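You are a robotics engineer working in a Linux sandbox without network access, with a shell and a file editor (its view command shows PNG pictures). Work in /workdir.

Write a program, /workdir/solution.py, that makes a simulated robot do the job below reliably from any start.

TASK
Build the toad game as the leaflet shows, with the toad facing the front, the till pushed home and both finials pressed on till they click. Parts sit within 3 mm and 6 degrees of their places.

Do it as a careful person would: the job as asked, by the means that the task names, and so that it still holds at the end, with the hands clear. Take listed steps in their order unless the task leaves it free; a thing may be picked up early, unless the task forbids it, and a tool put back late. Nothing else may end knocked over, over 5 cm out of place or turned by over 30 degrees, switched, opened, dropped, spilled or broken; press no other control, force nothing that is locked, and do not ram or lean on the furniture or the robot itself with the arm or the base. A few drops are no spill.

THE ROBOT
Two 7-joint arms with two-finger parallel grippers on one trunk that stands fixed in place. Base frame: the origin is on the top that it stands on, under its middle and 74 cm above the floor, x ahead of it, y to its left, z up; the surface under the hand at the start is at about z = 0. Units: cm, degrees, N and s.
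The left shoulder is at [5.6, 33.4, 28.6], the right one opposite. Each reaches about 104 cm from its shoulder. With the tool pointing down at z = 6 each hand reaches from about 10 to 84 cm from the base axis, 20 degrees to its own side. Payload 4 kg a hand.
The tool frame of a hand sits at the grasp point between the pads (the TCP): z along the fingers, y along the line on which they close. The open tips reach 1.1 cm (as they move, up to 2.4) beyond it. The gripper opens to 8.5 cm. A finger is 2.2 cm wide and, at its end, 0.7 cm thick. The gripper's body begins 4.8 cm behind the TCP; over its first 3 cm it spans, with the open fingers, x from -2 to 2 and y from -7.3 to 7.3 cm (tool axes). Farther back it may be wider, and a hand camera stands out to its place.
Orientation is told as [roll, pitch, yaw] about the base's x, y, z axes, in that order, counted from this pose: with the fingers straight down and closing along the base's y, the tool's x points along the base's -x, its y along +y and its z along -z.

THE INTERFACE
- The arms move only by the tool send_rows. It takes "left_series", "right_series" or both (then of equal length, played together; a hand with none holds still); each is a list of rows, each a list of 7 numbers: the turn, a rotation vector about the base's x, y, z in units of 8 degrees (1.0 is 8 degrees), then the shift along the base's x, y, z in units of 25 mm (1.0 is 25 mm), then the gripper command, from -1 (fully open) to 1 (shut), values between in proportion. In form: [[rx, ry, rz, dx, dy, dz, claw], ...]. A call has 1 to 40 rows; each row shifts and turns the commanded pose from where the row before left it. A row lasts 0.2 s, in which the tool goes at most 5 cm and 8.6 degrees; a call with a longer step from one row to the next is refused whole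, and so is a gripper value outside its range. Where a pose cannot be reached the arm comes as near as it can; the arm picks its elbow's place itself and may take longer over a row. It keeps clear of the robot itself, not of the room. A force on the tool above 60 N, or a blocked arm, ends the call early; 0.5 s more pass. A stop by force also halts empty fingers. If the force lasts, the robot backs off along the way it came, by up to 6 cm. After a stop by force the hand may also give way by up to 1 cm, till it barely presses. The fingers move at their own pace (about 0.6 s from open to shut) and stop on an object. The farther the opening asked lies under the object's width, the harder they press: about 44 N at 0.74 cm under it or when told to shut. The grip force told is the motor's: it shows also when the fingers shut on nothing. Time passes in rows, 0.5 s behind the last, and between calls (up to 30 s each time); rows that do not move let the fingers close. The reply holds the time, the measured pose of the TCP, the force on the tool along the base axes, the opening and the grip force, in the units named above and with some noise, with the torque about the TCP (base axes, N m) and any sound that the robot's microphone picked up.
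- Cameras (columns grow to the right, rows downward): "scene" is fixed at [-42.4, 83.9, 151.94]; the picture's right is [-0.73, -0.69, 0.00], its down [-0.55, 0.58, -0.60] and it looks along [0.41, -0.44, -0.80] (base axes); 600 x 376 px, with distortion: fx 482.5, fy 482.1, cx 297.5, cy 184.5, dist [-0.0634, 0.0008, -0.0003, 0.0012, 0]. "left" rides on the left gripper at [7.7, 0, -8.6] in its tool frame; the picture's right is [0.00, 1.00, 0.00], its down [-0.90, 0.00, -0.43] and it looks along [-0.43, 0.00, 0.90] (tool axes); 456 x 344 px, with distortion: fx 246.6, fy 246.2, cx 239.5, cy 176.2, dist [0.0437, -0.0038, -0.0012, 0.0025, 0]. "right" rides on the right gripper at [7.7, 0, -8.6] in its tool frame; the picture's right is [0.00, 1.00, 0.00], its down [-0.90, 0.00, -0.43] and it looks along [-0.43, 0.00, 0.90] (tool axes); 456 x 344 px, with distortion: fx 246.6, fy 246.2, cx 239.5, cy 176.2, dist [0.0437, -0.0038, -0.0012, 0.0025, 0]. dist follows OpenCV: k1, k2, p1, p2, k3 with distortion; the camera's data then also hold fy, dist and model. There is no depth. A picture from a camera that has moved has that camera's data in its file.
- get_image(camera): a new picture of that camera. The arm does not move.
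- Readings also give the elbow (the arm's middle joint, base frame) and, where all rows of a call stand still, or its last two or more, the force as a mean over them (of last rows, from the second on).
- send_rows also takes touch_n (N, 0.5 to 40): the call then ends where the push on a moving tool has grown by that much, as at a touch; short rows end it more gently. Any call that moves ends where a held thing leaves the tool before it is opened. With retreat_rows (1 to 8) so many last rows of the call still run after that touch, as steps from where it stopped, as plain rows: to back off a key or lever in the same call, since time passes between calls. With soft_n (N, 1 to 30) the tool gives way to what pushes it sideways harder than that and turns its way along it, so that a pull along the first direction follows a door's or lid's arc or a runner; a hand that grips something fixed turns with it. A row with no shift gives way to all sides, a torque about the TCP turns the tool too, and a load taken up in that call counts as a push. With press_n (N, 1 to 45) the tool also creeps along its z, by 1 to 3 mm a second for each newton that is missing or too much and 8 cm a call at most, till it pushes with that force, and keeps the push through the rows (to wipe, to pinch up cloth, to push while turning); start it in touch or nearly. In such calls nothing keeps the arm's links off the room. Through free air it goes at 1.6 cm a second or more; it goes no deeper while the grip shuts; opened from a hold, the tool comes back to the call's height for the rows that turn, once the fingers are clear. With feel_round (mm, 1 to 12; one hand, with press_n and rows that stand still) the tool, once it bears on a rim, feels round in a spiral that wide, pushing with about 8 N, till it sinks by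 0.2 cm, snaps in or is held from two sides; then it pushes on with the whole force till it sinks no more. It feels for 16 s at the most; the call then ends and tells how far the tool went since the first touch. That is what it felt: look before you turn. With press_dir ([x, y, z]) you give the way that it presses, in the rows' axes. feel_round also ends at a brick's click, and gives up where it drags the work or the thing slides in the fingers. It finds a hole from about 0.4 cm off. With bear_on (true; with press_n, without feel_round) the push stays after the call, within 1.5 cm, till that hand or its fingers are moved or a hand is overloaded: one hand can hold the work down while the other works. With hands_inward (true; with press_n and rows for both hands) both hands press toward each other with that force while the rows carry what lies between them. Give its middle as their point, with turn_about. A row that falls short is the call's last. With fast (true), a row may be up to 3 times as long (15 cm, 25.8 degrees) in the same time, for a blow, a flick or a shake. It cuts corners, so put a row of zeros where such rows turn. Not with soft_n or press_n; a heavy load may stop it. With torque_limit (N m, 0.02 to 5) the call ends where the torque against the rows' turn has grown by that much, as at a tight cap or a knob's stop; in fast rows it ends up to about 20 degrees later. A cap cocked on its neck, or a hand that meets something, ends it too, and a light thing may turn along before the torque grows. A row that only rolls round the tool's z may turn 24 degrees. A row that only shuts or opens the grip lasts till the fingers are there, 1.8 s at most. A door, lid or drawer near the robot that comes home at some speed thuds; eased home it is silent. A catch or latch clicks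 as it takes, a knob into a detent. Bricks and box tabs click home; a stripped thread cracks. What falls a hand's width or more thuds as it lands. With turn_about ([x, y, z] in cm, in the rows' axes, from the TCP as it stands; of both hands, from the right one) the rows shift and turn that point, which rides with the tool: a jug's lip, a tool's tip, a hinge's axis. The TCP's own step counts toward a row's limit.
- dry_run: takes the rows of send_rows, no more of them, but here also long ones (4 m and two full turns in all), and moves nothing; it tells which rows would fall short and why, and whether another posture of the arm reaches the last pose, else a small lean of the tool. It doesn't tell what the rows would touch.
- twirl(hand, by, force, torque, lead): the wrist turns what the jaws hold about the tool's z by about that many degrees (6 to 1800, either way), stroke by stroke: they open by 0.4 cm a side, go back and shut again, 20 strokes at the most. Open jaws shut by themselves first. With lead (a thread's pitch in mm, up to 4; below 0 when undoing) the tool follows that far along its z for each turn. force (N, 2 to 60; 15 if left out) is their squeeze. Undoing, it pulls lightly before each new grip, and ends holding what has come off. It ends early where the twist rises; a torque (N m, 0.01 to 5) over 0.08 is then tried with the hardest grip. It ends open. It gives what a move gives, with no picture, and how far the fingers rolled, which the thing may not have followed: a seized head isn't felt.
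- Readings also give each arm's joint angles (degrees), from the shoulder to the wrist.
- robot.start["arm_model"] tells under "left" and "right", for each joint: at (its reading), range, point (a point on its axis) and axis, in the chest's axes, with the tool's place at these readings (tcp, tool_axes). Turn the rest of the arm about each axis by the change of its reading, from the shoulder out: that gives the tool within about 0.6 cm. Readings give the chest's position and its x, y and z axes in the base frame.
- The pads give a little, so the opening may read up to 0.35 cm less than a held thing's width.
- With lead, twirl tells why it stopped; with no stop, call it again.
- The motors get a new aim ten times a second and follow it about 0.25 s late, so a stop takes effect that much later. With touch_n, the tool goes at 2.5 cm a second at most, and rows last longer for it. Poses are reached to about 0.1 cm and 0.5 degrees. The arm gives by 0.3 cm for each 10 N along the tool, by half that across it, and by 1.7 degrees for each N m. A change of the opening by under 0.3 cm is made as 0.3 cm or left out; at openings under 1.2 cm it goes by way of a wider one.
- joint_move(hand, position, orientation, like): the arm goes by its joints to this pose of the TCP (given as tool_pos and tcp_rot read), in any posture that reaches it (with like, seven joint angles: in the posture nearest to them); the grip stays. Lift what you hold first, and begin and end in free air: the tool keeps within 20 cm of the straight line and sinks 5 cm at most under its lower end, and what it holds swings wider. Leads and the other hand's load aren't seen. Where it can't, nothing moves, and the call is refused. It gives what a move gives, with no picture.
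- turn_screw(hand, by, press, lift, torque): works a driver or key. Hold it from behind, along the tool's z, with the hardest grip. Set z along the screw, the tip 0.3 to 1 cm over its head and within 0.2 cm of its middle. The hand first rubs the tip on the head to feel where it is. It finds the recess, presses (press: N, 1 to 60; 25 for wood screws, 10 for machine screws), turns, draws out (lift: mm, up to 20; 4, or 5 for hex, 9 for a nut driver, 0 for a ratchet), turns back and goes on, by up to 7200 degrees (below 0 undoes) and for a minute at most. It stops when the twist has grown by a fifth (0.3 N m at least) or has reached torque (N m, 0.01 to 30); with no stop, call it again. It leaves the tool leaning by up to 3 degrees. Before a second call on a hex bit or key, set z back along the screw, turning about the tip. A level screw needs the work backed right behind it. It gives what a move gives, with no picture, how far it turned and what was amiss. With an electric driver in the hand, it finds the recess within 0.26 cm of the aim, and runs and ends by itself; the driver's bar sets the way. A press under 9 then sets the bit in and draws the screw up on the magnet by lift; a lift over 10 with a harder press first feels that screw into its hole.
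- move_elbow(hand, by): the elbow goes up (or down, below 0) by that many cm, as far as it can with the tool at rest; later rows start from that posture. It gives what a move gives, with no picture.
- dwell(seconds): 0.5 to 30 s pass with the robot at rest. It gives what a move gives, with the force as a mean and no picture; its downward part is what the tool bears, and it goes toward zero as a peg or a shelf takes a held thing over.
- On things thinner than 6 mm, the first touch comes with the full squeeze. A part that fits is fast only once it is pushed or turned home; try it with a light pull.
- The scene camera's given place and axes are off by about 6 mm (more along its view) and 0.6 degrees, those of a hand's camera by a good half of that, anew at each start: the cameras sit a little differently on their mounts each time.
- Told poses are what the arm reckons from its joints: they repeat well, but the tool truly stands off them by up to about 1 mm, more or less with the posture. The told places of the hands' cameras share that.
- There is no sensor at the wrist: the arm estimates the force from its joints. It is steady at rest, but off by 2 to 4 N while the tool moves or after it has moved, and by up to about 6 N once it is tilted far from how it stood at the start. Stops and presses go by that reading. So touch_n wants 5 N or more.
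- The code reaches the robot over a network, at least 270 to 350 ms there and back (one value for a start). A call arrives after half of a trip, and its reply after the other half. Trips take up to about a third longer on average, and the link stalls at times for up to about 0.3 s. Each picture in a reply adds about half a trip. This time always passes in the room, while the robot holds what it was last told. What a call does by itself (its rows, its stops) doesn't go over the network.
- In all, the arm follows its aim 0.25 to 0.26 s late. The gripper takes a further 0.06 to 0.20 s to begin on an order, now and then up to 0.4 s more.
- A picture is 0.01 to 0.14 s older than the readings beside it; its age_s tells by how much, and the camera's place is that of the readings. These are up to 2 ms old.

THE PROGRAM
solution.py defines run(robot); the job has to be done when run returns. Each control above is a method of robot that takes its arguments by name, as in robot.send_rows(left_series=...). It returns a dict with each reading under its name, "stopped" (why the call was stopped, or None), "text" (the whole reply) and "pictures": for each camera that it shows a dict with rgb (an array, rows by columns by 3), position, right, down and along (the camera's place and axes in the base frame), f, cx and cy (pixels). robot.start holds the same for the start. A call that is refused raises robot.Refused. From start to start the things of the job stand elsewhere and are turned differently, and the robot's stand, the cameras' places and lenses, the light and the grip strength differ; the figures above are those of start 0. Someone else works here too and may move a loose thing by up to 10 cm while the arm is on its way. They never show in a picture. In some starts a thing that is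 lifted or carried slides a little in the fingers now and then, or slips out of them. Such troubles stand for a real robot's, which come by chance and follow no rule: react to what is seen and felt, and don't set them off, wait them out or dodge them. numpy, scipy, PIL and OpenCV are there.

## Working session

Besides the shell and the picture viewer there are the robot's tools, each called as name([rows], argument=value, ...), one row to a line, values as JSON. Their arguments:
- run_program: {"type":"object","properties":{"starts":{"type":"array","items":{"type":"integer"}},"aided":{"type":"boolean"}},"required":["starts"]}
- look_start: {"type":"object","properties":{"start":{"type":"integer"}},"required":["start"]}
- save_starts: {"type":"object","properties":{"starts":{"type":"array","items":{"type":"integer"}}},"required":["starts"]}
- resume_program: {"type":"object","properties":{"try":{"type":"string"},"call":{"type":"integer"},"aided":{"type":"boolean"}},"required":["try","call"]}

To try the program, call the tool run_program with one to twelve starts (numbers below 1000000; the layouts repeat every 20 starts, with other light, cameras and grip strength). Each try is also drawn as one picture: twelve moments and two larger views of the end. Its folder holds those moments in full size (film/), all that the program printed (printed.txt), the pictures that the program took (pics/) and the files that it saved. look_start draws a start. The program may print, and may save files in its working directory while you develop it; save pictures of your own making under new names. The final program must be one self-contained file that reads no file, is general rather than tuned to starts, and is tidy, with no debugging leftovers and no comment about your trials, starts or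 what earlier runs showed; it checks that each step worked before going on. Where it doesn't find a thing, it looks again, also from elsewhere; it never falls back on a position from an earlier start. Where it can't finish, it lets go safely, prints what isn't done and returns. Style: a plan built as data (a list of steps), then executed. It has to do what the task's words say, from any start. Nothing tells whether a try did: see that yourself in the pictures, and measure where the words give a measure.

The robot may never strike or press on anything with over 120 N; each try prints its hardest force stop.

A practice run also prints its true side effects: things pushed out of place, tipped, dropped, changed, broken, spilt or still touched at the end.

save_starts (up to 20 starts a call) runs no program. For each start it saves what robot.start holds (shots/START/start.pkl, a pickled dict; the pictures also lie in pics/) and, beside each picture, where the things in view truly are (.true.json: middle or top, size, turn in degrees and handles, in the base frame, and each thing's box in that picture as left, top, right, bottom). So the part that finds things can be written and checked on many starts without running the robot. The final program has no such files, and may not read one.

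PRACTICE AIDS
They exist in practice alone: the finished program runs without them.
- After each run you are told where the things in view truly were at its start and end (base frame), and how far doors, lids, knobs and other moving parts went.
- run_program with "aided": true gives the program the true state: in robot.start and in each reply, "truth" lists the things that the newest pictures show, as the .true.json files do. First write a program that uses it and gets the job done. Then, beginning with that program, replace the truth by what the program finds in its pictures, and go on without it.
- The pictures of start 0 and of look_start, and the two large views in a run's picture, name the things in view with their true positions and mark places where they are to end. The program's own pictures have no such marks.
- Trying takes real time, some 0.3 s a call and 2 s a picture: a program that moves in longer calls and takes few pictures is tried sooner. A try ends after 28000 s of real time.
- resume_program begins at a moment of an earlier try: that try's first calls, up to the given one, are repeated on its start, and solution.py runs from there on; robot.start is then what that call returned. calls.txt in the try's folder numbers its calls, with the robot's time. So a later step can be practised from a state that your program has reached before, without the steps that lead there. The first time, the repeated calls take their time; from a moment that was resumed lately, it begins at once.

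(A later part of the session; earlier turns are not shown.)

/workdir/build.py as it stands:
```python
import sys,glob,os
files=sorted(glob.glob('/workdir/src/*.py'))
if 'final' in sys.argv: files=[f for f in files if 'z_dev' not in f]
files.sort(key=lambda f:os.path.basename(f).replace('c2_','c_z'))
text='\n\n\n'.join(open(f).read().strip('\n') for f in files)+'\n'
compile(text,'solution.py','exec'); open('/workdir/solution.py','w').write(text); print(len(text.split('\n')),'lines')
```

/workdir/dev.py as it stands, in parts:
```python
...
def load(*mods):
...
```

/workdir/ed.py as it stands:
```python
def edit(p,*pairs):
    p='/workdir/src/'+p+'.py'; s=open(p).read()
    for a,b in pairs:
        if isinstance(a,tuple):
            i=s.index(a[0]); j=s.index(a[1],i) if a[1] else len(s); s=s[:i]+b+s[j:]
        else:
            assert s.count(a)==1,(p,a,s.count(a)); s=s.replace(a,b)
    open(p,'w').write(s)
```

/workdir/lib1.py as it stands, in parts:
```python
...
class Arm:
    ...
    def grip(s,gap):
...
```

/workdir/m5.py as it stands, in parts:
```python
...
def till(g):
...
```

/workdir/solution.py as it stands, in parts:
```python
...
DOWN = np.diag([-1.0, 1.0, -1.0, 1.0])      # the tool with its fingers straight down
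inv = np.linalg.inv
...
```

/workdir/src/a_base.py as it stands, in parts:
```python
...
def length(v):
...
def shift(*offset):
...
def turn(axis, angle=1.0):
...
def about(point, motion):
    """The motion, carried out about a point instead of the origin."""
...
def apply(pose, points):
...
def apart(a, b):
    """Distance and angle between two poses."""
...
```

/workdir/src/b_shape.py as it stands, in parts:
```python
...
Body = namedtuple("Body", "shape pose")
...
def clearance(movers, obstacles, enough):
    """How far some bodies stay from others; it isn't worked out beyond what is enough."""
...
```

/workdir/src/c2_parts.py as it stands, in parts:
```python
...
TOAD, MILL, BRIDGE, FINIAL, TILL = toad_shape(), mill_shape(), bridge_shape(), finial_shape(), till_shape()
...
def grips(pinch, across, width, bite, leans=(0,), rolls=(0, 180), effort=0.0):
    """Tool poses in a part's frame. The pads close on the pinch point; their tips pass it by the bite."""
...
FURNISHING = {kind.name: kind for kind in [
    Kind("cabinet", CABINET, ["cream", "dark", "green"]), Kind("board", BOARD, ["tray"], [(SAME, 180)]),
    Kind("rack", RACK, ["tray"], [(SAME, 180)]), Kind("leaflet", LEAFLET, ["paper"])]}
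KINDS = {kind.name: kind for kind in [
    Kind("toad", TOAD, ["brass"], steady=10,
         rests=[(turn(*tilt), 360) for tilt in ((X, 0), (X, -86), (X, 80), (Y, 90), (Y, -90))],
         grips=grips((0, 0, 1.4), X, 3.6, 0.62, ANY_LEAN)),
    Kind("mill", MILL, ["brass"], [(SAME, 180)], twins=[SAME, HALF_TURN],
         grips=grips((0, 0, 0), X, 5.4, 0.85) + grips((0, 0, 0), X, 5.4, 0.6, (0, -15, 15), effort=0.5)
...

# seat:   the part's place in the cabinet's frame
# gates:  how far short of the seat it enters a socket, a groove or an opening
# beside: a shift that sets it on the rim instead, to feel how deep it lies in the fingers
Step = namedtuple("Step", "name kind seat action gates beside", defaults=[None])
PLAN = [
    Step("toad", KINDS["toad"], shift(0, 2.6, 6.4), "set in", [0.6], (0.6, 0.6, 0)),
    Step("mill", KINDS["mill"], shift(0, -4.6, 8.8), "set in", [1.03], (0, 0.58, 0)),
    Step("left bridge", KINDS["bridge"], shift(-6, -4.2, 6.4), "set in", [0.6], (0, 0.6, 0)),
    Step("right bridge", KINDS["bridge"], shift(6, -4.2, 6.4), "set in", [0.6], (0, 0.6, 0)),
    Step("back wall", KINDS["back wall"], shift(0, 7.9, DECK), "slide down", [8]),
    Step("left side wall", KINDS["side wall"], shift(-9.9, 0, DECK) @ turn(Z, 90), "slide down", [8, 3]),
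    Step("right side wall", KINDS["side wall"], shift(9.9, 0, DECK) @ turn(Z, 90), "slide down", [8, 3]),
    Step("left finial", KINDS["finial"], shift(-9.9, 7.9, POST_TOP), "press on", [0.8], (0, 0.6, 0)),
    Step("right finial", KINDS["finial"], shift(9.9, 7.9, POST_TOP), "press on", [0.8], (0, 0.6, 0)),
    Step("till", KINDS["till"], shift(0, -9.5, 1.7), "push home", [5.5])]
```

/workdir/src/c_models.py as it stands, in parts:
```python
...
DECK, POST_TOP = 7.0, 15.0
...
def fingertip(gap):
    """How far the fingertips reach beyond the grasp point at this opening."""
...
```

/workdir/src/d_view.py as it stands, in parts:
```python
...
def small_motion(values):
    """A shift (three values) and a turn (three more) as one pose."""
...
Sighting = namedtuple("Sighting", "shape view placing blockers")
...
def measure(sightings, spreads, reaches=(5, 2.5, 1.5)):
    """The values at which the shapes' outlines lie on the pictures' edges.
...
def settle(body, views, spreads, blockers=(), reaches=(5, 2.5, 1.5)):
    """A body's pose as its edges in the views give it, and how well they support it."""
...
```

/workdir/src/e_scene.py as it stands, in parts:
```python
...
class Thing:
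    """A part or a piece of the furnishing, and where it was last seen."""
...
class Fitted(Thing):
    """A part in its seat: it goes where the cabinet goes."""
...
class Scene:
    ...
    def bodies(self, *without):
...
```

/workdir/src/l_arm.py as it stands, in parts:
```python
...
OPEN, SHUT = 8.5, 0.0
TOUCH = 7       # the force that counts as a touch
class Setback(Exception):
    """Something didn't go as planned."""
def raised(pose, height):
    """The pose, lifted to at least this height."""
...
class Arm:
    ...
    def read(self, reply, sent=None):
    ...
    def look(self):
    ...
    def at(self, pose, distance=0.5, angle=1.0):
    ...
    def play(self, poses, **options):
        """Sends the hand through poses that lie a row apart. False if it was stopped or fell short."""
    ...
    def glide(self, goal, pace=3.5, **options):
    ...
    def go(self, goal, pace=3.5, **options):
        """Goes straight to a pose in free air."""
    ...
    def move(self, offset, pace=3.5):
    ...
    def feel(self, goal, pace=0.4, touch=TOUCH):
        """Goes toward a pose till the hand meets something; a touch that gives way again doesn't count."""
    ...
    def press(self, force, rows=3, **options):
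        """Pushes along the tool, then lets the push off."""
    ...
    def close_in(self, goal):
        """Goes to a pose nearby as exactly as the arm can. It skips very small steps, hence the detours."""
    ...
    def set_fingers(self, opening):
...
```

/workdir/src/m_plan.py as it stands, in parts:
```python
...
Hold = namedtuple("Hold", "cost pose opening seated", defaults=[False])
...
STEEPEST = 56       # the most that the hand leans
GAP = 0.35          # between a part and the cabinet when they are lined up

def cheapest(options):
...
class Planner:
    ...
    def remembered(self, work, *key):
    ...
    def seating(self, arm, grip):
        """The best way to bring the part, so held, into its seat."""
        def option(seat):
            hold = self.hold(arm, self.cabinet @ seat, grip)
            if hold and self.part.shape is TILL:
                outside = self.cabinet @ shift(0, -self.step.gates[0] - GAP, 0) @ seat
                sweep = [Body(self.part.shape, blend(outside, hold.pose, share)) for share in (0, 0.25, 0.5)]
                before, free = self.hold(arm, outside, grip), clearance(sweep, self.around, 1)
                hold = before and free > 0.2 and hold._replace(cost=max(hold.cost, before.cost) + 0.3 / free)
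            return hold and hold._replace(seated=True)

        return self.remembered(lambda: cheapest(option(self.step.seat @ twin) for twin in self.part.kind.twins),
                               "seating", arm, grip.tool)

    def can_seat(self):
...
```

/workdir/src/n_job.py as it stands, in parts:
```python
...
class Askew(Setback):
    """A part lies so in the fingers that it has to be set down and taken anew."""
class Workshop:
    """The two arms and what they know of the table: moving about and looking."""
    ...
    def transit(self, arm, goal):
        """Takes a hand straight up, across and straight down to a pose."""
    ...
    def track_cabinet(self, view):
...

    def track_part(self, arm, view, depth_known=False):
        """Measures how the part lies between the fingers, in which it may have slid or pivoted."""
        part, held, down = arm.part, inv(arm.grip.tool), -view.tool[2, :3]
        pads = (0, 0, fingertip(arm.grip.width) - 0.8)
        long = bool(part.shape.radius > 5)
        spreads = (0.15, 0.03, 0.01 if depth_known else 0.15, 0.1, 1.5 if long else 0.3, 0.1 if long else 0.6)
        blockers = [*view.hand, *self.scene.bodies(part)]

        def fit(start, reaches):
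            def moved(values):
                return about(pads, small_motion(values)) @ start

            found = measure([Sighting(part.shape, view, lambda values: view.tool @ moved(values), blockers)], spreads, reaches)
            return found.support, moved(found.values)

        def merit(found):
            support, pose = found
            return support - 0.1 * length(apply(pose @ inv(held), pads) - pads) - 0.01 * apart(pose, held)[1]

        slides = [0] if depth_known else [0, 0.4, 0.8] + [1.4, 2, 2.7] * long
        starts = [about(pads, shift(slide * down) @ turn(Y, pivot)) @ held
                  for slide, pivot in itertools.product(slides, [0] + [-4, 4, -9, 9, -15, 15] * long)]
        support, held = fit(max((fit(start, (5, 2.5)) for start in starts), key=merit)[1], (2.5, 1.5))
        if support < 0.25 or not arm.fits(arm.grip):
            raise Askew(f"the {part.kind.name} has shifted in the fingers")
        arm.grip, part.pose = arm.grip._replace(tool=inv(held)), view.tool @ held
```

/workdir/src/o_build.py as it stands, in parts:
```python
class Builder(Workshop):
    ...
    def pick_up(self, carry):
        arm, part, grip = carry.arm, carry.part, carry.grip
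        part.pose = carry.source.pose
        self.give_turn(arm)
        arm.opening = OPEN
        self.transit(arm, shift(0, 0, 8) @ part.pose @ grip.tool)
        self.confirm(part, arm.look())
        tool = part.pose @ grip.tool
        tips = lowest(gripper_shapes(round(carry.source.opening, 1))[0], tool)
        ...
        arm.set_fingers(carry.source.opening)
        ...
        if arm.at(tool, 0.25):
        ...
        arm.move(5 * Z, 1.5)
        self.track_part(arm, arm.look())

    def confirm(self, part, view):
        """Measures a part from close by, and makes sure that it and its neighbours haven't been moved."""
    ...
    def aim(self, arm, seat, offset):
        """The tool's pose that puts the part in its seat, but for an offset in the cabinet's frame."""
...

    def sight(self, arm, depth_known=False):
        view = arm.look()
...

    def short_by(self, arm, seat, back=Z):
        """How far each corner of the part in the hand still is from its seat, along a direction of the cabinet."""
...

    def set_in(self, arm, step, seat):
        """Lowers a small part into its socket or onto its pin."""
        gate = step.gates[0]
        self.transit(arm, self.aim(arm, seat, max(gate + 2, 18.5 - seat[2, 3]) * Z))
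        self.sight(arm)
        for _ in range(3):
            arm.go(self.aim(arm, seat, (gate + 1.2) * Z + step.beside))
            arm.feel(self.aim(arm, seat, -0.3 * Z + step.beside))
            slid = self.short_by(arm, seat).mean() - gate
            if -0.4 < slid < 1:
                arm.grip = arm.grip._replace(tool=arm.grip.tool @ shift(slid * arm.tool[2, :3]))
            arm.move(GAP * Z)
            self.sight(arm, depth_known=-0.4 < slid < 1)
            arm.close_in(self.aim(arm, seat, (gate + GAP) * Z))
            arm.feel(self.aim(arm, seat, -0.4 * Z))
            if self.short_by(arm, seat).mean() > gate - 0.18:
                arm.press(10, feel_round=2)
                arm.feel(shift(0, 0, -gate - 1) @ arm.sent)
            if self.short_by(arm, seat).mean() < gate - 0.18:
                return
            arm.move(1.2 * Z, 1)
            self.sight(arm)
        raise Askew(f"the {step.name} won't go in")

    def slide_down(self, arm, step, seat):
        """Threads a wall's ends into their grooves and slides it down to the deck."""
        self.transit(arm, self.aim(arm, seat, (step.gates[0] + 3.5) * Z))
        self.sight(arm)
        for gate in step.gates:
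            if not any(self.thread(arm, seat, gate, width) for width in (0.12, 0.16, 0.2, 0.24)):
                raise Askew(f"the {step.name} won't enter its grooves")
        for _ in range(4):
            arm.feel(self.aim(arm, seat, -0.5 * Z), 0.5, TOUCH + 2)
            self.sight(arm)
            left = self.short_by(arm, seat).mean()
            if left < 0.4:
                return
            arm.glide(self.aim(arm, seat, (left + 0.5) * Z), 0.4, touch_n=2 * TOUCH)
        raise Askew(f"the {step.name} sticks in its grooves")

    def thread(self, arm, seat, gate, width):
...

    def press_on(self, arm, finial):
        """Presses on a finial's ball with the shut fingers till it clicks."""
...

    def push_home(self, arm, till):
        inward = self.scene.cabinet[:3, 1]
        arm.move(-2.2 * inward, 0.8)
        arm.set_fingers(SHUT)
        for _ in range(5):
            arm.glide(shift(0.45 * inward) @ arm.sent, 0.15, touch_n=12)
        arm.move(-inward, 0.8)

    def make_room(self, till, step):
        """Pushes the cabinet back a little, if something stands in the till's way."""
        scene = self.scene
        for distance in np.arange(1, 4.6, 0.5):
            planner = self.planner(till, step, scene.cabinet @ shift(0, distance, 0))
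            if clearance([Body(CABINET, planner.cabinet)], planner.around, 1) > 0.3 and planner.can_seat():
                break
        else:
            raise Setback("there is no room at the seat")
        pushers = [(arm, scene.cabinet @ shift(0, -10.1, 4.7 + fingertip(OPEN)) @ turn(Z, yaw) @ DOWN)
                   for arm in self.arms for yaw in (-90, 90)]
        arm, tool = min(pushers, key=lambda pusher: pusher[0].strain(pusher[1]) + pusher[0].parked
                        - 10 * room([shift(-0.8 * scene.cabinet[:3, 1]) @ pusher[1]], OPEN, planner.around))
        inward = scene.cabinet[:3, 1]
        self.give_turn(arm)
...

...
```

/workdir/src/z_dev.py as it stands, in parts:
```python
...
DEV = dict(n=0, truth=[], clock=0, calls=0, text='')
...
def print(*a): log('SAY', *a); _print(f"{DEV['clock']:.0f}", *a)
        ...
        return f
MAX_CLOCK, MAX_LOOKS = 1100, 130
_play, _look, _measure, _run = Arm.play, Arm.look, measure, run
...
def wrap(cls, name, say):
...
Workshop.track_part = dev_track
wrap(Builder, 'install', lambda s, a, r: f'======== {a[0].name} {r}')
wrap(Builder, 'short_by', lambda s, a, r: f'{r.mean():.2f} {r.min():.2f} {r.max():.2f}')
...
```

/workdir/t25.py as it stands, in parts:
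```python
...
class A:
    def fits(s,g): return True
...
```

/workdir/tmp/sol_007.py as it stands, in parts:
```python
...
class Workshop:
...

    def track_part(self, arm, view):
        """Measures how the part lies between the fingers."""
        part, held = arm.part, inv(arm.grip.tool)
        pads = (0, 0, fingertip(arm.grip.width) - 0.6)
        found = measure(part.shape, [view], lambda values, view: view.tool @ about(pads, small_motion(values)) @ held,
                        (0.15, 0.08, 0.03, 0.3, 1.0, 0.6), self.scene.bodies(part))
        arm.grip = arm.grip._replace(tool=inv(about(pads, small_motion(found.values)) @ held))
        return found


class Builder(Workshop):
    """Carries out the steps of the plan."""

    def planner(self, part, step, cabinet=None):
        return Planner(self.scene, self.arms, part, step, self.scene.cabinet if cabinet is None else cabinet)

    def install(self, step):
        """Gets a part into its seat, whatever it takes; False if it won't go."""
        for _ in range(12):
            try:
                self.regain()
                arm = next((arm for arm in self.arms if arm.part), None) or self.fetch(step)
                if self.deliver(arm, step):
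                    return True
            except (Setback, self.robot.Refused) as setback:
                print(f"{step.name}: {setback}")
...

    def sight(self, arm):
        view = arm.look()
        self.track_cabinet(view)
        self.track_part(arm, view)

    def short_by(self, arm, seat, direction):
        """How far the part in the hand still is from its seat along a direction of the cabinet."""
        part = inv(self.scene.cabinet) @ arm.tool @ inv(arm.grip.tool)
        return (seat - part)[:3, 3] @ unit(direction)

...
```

```bash
cd /workdir && python - <<'EOF'
from ed import edit
edit('c2_parts',("grips((0, -2.2, 1.5), X, 1.6, 0.65, (10, 0, 20), [0])","grips((0, -2.3, 1.5), X, 1.6, 0.65, (0, -12, 12), [0])"))
EOF
python t27.py "range(20)" | cut -c1-150
```

```text
0 [ 26. -11.   2.] 179 175 l:0.60/0.8/1.3 l:0.60/1.4/nan l:0.60/1.1/2.0 r:0.60/0.7/nan r:0.60/2.3/nan r:0.60/0.9/nan
1 [ 29. -18.   2.] -86 4 l:0.60/1.2/1.2 l:0.60/1.8/nan l:0.60/1.4/1.4 r:0.60/1.6/0.9 r:0.60/1.1/nan r:0.60/nan/1.0
2 [ 23. -12.   2.] -92 -174 l:0.60/1.0/nan l:0.60/1.5/nan l:0.60/1.2/nan r:0.60/1.4/2.8 r:0.60/1.1/nan r:0.60/nan/nan
3 [ 26. -16.   2.] 102 -15 l:0.60/1.1/1.2 l:0.60/1.7/nan l:0.60/1.3/1.5 r:0.60/0.5/1.0 r:0.60/2.2/nan r:0.60/0.7/2.1
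4 [ 29. -22.   2.] -89 173 l:0.60/1.4/1.4 l:0.60/1.9/nan l:0.60/1.6/2.4 r:0.60/nan/2.4 r:0.60/1.1/nan r:0.60/nan/2.8
5 [ 23. -17.   2.] -90 -166 l:0.60/1.2/nan l:0.60/1.7/nan l:0.60/1.4/nan r:0.60/nan/1.9 r:0.60/1.4/nan r:0.60/nan/2.1
6 [ 29. -22.   2.] -95 178 l:0.60/1.4/nan l:0.60/1.9/nan l:0.60/1.6/nan r:0.60/nan/nan r:0.60/1.1/nan r:0.60/nan/nan
7 [ 28. -22.   2.] -90 -153 l:0.60/1.4/nan l:0.60/2.0/nan l:0.60/1.6/nan r:0.60/nan/1.7 r:0.60/1.1/nan r:0.60/nan/1.9
8 [ 27. -23.   2.] -91 -93 l:0.60/1.4/0.9 l:0.60/2.0/nan l:0.60/1.6/1.3 r:0.60/nan/1.2 r:0.60/1.1/nan r:0.60/nan/1.3
9 [ 23. -22.   2.] -90 5 l:0.60/1.4/1.7 l:0.60/1.9/nan l:0.60/1.6/2.0 r:0.60/nan/1.0 r:0.60/nan/nan r:0.60/nan/1.7
10 [ 28. -30.   2.] -82 174 l:0.60/1.8/1.0 l:0.60/2.3/nan l:0.56/1.9/1.7 r:0.60/nan/1.7 r:0.60/1.4/nan r:0.56/nan/2.0
11 [ 29. -27.   2.] -91 96 l:0.60/1.6/1.3 l:0.60/2.1/nan l:0.60/1.8/1.4 r:0.60/nan/1.3 r:0.60/1.1/nan r:0.60/nan/1.4
12 [ 23. -26.   2.] -96 -92 l:0.60/1.6/nan l:0.60/2.1/nan l:-0.82/nan/nan r:0.60/nan/nan r:0.60/nan/nan r:-0.82/nan/nan
13 [ 28. -22.   2.] -62 33 l:0.60/1.5/1.6 l:0.60/2.0/nan l:0.60/1.7/2.1 r:0.60/nan/1.0 r:0.60/1.1/nan r:0.60/nan/1.0
14 [ 24. -27.   2.] -88 -167 l:0.60/1.6/0.9 l:0.60/2.2/nan l:-1.65/nan/nan r:0.60/nan/1.6 r:0.60/nan/nan r:-1.65/nan/1.8
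15 [ 27. -24.   2.] 10 -21 l:0.60/2.3/1.4 l:0.60/2.6/nan l:0.60/nan/1.6 r:0.60/nan/1.0 r:0.60/nan/nan r:0.60/nan/nan
16 [ 26. -22.   2.] -58 180 l:0.60/1.5/1.0 l:0.60/2.0/nan l:0.60/1.7/3.5 r:0.60/nan/1.8 r:0.60/1.3/nan r:0.60/nan/2.0
17 [ 28. -27.   2.] -90 -95 l:0.60/1.6/1.0 l:0.60/2.2/nan l:0.60/1.8/1.1 r:0.60/nan/0.9 r:0.60/1.3/nan r:0.60/nan/1.0
18 [ 29. -13.   2.] -93 -96 l:0.60/1.0/nan l:0.60/1.6/nan l:0.60/1.2/nan r:0.60/0.6/1.6 r:0.60/1.1/nan r:0.60/1.6/1.7
19 [ 29. -32.   2.] -92 -116 l:0.60/1.8/0.9 l:0.60/nan/nan l:0.60/2.0/nan r:0.60/nan/0.9 r:0.60/1.3/nan r:0.60/nan/nan
```

```bash
cd /workdir && python - <<'EOF'
from ed import edit
edit('c2_parts',("(0, -12, 12), [0])","(0, -8, 12), [0])"),
 (("# seat:   the part's place",None),
'''# seat:   the part's place in the cabinet's frame
# gates:  where, counted from the seat, it enters a socket, a groove or an opening
# beside: a shift that sets a small part on the rim instead, to feel how deep it lies in the fingers
Step = namedtuple("Step", "name kind seat action gates beside", defaults=[None])
SOCKET, SIDE_GROOVES = [(0, 0, 0.6)], [(0, -0.25, 8), (0, 0, 3)]
PLAN = [
    Step("toad", KINDS["toad"], shift(0, 2.6, 6.4), "set in", SOCKET, (0.6, 0.6, 0)),
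    Step("mill", KINDS["mill"], shift(0, -4.6, 8.8), "set in", [(0, 0, 1.03)], (0, 0.58, 0)),
    Step("left bridge", KINDS["bridge"], shift(-6, -4.2, 6.4), "set in", SOCKET, (0, 0.6, 0)),
    Step("right bridge", KINDS["bridge"], shift(6, -4.2, 6.4), "set in", SOCKET, (0, 0.6, 0)),
    Step("back wall", KINDS["back wall"], shift(0, 7.9, DECK), "slide down", [(0, 0, 8)]),
    Step("left side wall", KINDS["side wall"], shift(-9.9, 0, DECK) @ turn(Z, 90), "slide down", SIDE_GROOVES),
    Step("right side wall", KINDS["side wall"], shift(9.9, 0, DECK) @ turn(Z, 90), "slide down", SIDE_GROOVES),
    Step("left finial", KINDS["finial"], shift(-9.9, 7.9, POST_TOP), "press on", [(0, 0, 0.8)], (0, 0.6, 0)),
    Step("right finial", KINDS["finial"], shift(9.9, 7.9, POST_TOP), "press on", [(0, 0, 0.8)], (0, 0.6, 0)),
    Step("till", KINDS["till"], shift(0, -9, 1.5), "push home", [(0, -6, 0.2)])]
'''))
edit('m_plan',
 (("        def option(seat):","        return self.remembered(lambda: cheapest(option"),
'''        def option(seat):
            if self.part.shape is not TILL:
                hold = self.hold(arm, self.cabinet @ seat, grip)
                return hold and hold._replace(seated=True)
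            way = [self.cabinet @ shift(np.add(self.step.gates[0], (0, y, 0))) @ seat for y in (-GAP, 1, 3, 6 - AJAR)]
            first, last = self.hold(arm, way[0], grip), self.hold(arm, way[-1], grip)
            free = clearance([Body(TILL, pose) for pose in way], self.around, 1)
            if first and last and free > 0.2:
                return Hold(max(first.cost, last.cost) + 0.3 / free, self.cabinet @ seat, last.opening, True)
            return None

'''),
 ("GAP = 0.35 ","AJAR = 0.8          # how far from home the till is let go\nGAP = 0.35 "))
edit('n_job',
 (("    def track_part",None),
'''    def track_part(self, arm, view):
        """Measures how a wall or the till lies between the fingers, in which it may have slid or pivoted."""
        part, held, down = arm.part, inv(arm.grip.tool), -view.tool[2, :3]
        pads = (0, 0, fingertip(arm.grip.width) - 0.8)
        blockers = [*view.hand, *self.scene.bodies(part)]

        def fit(start, reaches):
            def moved(values):
                return about(pads, small_motion(values)) @ start

            sighting = Sighting(part.shape, view, lambda values: view.tool @ moved(values), blockers)
            found = measure([sighting], (0.15, 0.03, 0.15, 0.1, 1.5, 0.1), reaches)
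            return found.support, moved(found.values)

        def merit(found):
            support, pose = found
            return support - 0.1 * length(apply(pose @ inv(held), pads) - pads) - 0.01 * apart(pose, held)[1]

        starts = [about(pads, shift(slide * down) @ turn(Y, pivot)) @ held
                  for slide in (0, 0.4, 0.8, 1.4, 2, 2.7) for pivot in (0, -4, 4, -9, 9, -15, 15)]
        support, held = fit(max((fit(start, (5, 2.5)) for start in starts), key=merit)[1], (2.5, 1.5))
        if support < 0.25:
            raise Askew(f"the {part.kind.name} has shifted in the fingers")
        arm.grip, part.pose = arm.grip._replace(tool=inv(held)), view.tool @ held
'''))
edit('o_build',
 ("        self.track_part(arm, arm.look())\n\n    def confirm","        if \"red\" in part.kind.colours:\n            self.track_part(arm, arm.look())\n\n    def confirm"),
 (("    def sight(self","    def short_by"),
'''    def sight(self, arm):
        view = arm.look()
        self.track_cabinet(view)
        if not arm.fits(arm.grip):
            raise Askew(f"the {arm.part.kind.name} has shifted in the fingers")
        if "red" in arm.part.kind.colours:
            self.track_part(arm, view)

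'''),
 (("    def set_in(self","    def press_on"),
'''    def set_in(self, arm, step, seat):
        """Lowers a small part into its socket or onto its pin. A touch on the rim tells how deep it then has to go."""
        gate = step.gates[0][2]
        self.transit(arm, self.aim(arm, seat, max(gate + 2, 18.5 - seat[2, 3]) * Z))
        for side in 1, -1, 1:
            self.sight(arm)
            beside = side * np.array(step.beside)
            arm.go(self.aim(arm, seat, beside + (gate + 1.6) * Z))
            arm.feel(self.aim(arm, seat, beside + (gate - 0.7) * Z))
            slid = self.short_by(arm, seat).mean() - gate
            if -0.4 < slid < 1.4:
                arm.grip = arm.grip._replace(tool=arm.grip.tool @ shift(slid * arm.tool[2, :3]))
                arm.move(GAP * Z)
                self.sight(arm)
                arm.close_in(self.aim(arm, seat, (gate + GAP) * Z))
                arm.feel(self.aim(arm, seat, -0.4 * Z))
                if self.short_by(arm, seat).mean() > 0.28:
                    arm.press(10, feel_round=2)
                    arm.feel(shift(0, 0, -gate - 1) @ arm.sent)
                if self.short_by(arm, seat).mean() < 0.28:
                    return
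            arm.move(2.5 * Z, 1)
        raise Askew(f"the {step.name} won't go in")

    def slide_down(self, arm, step, seat):
        """Threads a wall's ends into their grooves and slides it down to the deck."""
        self.transit(arm, self.aim(arm, seat, step.gates[0] + 3.5 * Z))
        self.sight(arm)
        for gate in step.gates:
            if not any(self.thread(arm, seat, gate, width) for width in (0.12, 0.18, 0.18, 0.25)):
                raise Askew(f"the {step.name} won't enter its grooves")
        for _ in range(4):
            arm.feel(self.aim(arm, seat, -0.8 * Z), 0.5, TOUCH + 2)
            self.sight(arm)
            left = self.short_by(arm, seat).mean()
            if left < 0.4:
                return
            arm.glide(self.aim(arm, seat, (left + 0.5) * Z), 0.4, touch_n=2 * TOUCH)
        raise Askew(f"the {step.name} sticks in its grooves")

    def thread(self, arm, seat, gate, width):
        """Wriggles a wall's foot down into the mouths of its grooves; backs out if it won't enter."""
        arm.feel(self.aim(arm, seat, gate + 1.1 * Z), 0.5)
        self.sight(arm)
        arm.go(self.aim(arm, seat, gate + 0.4 * Z))
        angles, heights = np.linspace(0, 10 * np.pi, 40), np.linspace(0.3, -0.8, 40)
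        wriggles = [shift(width * np.sin(a), width * np.cos(a), 0) @ turn(Z, 3.5 * width * np.sin(1.4 * a)) for a in angles]
        arm.play([self.aim(arm, seat @ wriggle, gate + height * Z) for wriggle, height in zip(wriggles, heights)],
                 touch_n=TOUCH + 3)
        arm.feel(self.aim(arm, seat, gate - 1.6 * Z))
        self.sight(arm)
        depth = gate[2] - self.short_by(arm, seat)
        if depth.min() < 0.8:
            arm.move((depth.max() + 1.1) * Z, 0.7)
        return depth.min() >= 0.8

    def slide_in(self, arm, step, seat):
        """Lines the till up before its opening and slides it nearly home."""
        for rise in 0, 0, -0.25, 0.25:
            gate = step.gates[0] + rise * Z
            self.transit(arm, self.aim(arm, seat, gate - GAP * Y + 14 * Z))
            self.sight(arm)
            arm.go(self.aim(arm, seat, gate - GAP * Y + 2 * Z))
            self.track_part(arm, arm.look())
            try:
                if self.enter(arm, seat, gate):
                    arm.feel(self.aim(arm, seat, (0, -AJAR, 0.1)), 0.4, TOUCH + 5)
                    self.sight(arm)
                    if self.short_by(arm, seat, -Y).mean() < 2.5:
                        return
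            finally:
                if arm.part and self.short_by(arm, seat, -Y).mean() >= 2.5:
                    arm.glide(self.aim(arm, seat, gate - GAP * Y), 0.5)
        raise Askew("the till won't go in")

    def enter(self, arm, seat, gate):
        """Leads one corner of the till into the opening, lays it against the side and swings the other in."""
        cocked = seat @ about((5, 6, 0), turn(Z, 4))
        for pose, offset, guarded in ((cocked, (-0.3, -GAP, 0), True), (cocked, (-0.3, 0.45, 0), True),
                                      (cocked, (0.17, 0.45, 0), False), (seat, (0.15, 0.45, 0), True),
                                      (seat, (0.03, 1.6, 0), True)):
            goal = self.aim(arm, pose, gate + offset)
            arm.feel(goal, 0.25) if guarded else arm.glide(goal, 0.15)
            if not arm.at(goal, 0.3, 1.5):
                return False
        self.sight(arm)
        return self.short_by(arm, seat, -Y).mean() < -gate[1] - 1

'''),
 (("    def push_home","    def make_room"),
'''    def push_home(self, arm, till):
        """Pushes on the till's knob with the shut fingers till no gap shows behind its front."""
        pusher = shift(0, -3.7, 0.8 + fingertip(SHUT)) @ turn(Z, -90) @ DOWN
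        for push in 0.3, 0.5, 0.7:
            inward = till.pose[:3, 1]
            arm.go(shift(arm.sent[:3, 3] * Z - (till.pose @ pusher)[2, 3] * Z - 2.6 * inward) @ till.pose @ pusher, 1)
            arm.set_fingers(SHUT)
            arm.go(shift(-2.6 * inward) @ till.pose @ pusher)
            arm.glide(shift(push * inward) @ till.pose @ pusher, 0.25, touch_n=30)
            arm.move(-1.5 * inward, 0.8)
            arm.go(raised(arm.sent, 18))
            arm.set_fingers(OPEN)
            arm.move(-7 * inward)
            view = arm.look()
            self.track_cabinet(view)
            pose, found = settle(till, [view], (0.4, 0.4, 0, 0, 0, 0.5), self.scene.bodies(till), (9, 5, 2.5, 1.5))
            print("till gap", found.support, (inv(till.pose) @ pose)[:3, 3])
            if found.support > 0.3 and apart(pose, till.pose)[0] < 0.18:
                return
        raise Setback("the till won't go home")

'''))
edit('z_dev',
 ("wrap(Builder, 'install', lambda s, a, r: f'======== {a[0].name} {r}')",
'''def save_state(s, a, r):
    sc = s.scene
    pickle.dump(dict(arms={m.side: (m.offset, m.camera.mount, m.camera.error, m.camera.cream, m.parked) for m in s.arms},
                     things=[(t.kind.name, t.pose) for t in [*sc.furnishing.values(), *sc.loose]], fitted=[(n, t.kind.name, t.seat) for n, t in sc.fitted.items()]), open(f"state{DEV['calls']}.pkl", 'wb'))
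    return f'======== {a[0].name} {r}'
wrap(Builder, 'install', save_state)
RESUME = None
def restore(s):
    d = pickle.load(open(RESUME, 'rb')); sc = s.scene
    for m in s.arms:
        m.offset, m.camera.mount, m.camera.error, m.camera.cream, m.parked = d['arms'][m.side]; m.read(s.robot.start)
    for k, T in d['things']:
        if k in FURNISHING: sc.furnishing[k] = Thing(FURNISHING[k], T)
        else: sc.loose.append(Thing(KINDS[k], T))
    sc.fitted = {n: Fitted(KINDS[k], T, sc.furnishing['cabinet']) for n, k, T in d['fitted']}
if RESUME: Workshop.survey = restore'''),
 ("MAX_CLOCK, MAX_LOOKS = 1100, 130","MAX_CLOCK, MAX_LOOKS = 1150, 140"))
EOF
python build.py; python t5.py "range(20)" | cut -c1-200; head -5 runs/009_start3/log.txt | cut -c1-200; ls runs/009_start3 | head
```

```text
1870 lines
0 12s til:l3.1
1 10s til:r2.2/8>8
2 12s fin:r4.2/36>45 @[ 39. -32.] | til:r4.1/8>8
3 11s fin:r5.4/36>45 @[ 39. -36.] | til:r1.4
4 7s til:r3.6/8>8
5 6s til:r4.4/8>8
6 13s bri:r3.6 o0.6 | SHIFT 3.0 | til:r3.5/8>8
7 6s fin:r5.1/36>45 o1.0 @[ 39. -40.] | til:r3.3/8>8
8 6s til:r3.5/8>8
9 18s fin:r5.1/29>45 @[ 35. -40.] | fin:r4.4/1>1 o1.0 @[ 34. -39.] | fin:r4.1/36>45 @[ 35. -40.] | til:r2.3/15>15 @[ 30. -43.] | til:r2.3/8>8
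10 7s til:r2.3/15>15 @[ 34. -51.] | til:r2.3
11 5s til:r3.2/8>8
12 14s fin:r5.7/36>45 @[ 35. -49.] | fin:r6.9/28>53 @[39. -7.] | SHIFT 3.0 | til:r2.3/15>15 @[ 30. -51.] | til:r2.3/8>8
13 5s til:r2.7/8>8
14 7s til:r2.3/15>15 @[ 29. -28.] | til:r2.8/8>8
15 7s right finial:NONE | til:r2.4/15>15 @[ 30. -47.] | til:r2.2
16 6s til:r2.3/15>15 @[ 34. -43.] | til:r2.6
17 6s til:r2.3/15>15 @[ 34. -47.] | til:r1.5
18 8s fin:r3.5 o0.6 | til:r2.1
19 12s fin:r5.1/36>45 @[ 39. -53.] | fin:r4.5/36>45 @[ 39. -53.] | til:r2.3/15>15 @[ 34. -55.] | til:r1.5
calls.txt
film
film.png
pics
printed.txt
solution.pyhead: cannot open 'runs/009_start3/log.txt' for reading: No such file or directory
```

```bash
cd /workdir && ls && wc -l src/*.py solution.py && cat build.py
```

```text
build.py
dev.py
ed.py
ex1.py
exp_small.py
geo.py
lib0.py
lib1.py
lib2.py
m1.py
m2.py
m3.py
m4.py
m5.py
m6.py
m7.py
m8.py
m9.py
mk.py
pics
runs
shots
solution.py
src
start0
t1.py
t10.py
t11.py
t12.py
t13.py
t14.py
t15.py
t16.py
t17.py
t18.py
t19.py
t2.py
t20.py
t21.py
t22.py
t23.py
t24.py
t25.py
t26.py
t27.py
t3.py
t4.py
t5.py
t6.py
t7.py
t8.py
t9.py
t_kin.py
tmp
viz.py
    85 src/a_base.py
   146 src/b_shape.py
   134 src/c2_parts.py
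    65 src/c_models.py
   326 src/d_view.py
   156 src/e_scene.py
    72 src/k_kin.py
   163 src/l_arm.py
   128 src/m_plan.py
   171 src/n_job.py
   320 src/o_build.py
    95 src/z_dev.py
  1869 solution.py
  3730 total
import sys,glob,os
files=sorted(glob.glob('/workdir/src/*.py'))
if 'final' in sys.argv: files=[f for f in files if 'z_dev' not in f]
files.sort(key=lambda f:os.path.basename(f).replace('c2_','c_z'))
text='\n\n\n'.join(open(f).read().strip('\n') for f in files)+'\n'
compile(text,'solution.py','exec'); open('/workdir/solution.py','w').write(text); print(len(text.split('\n')),'lines')
```

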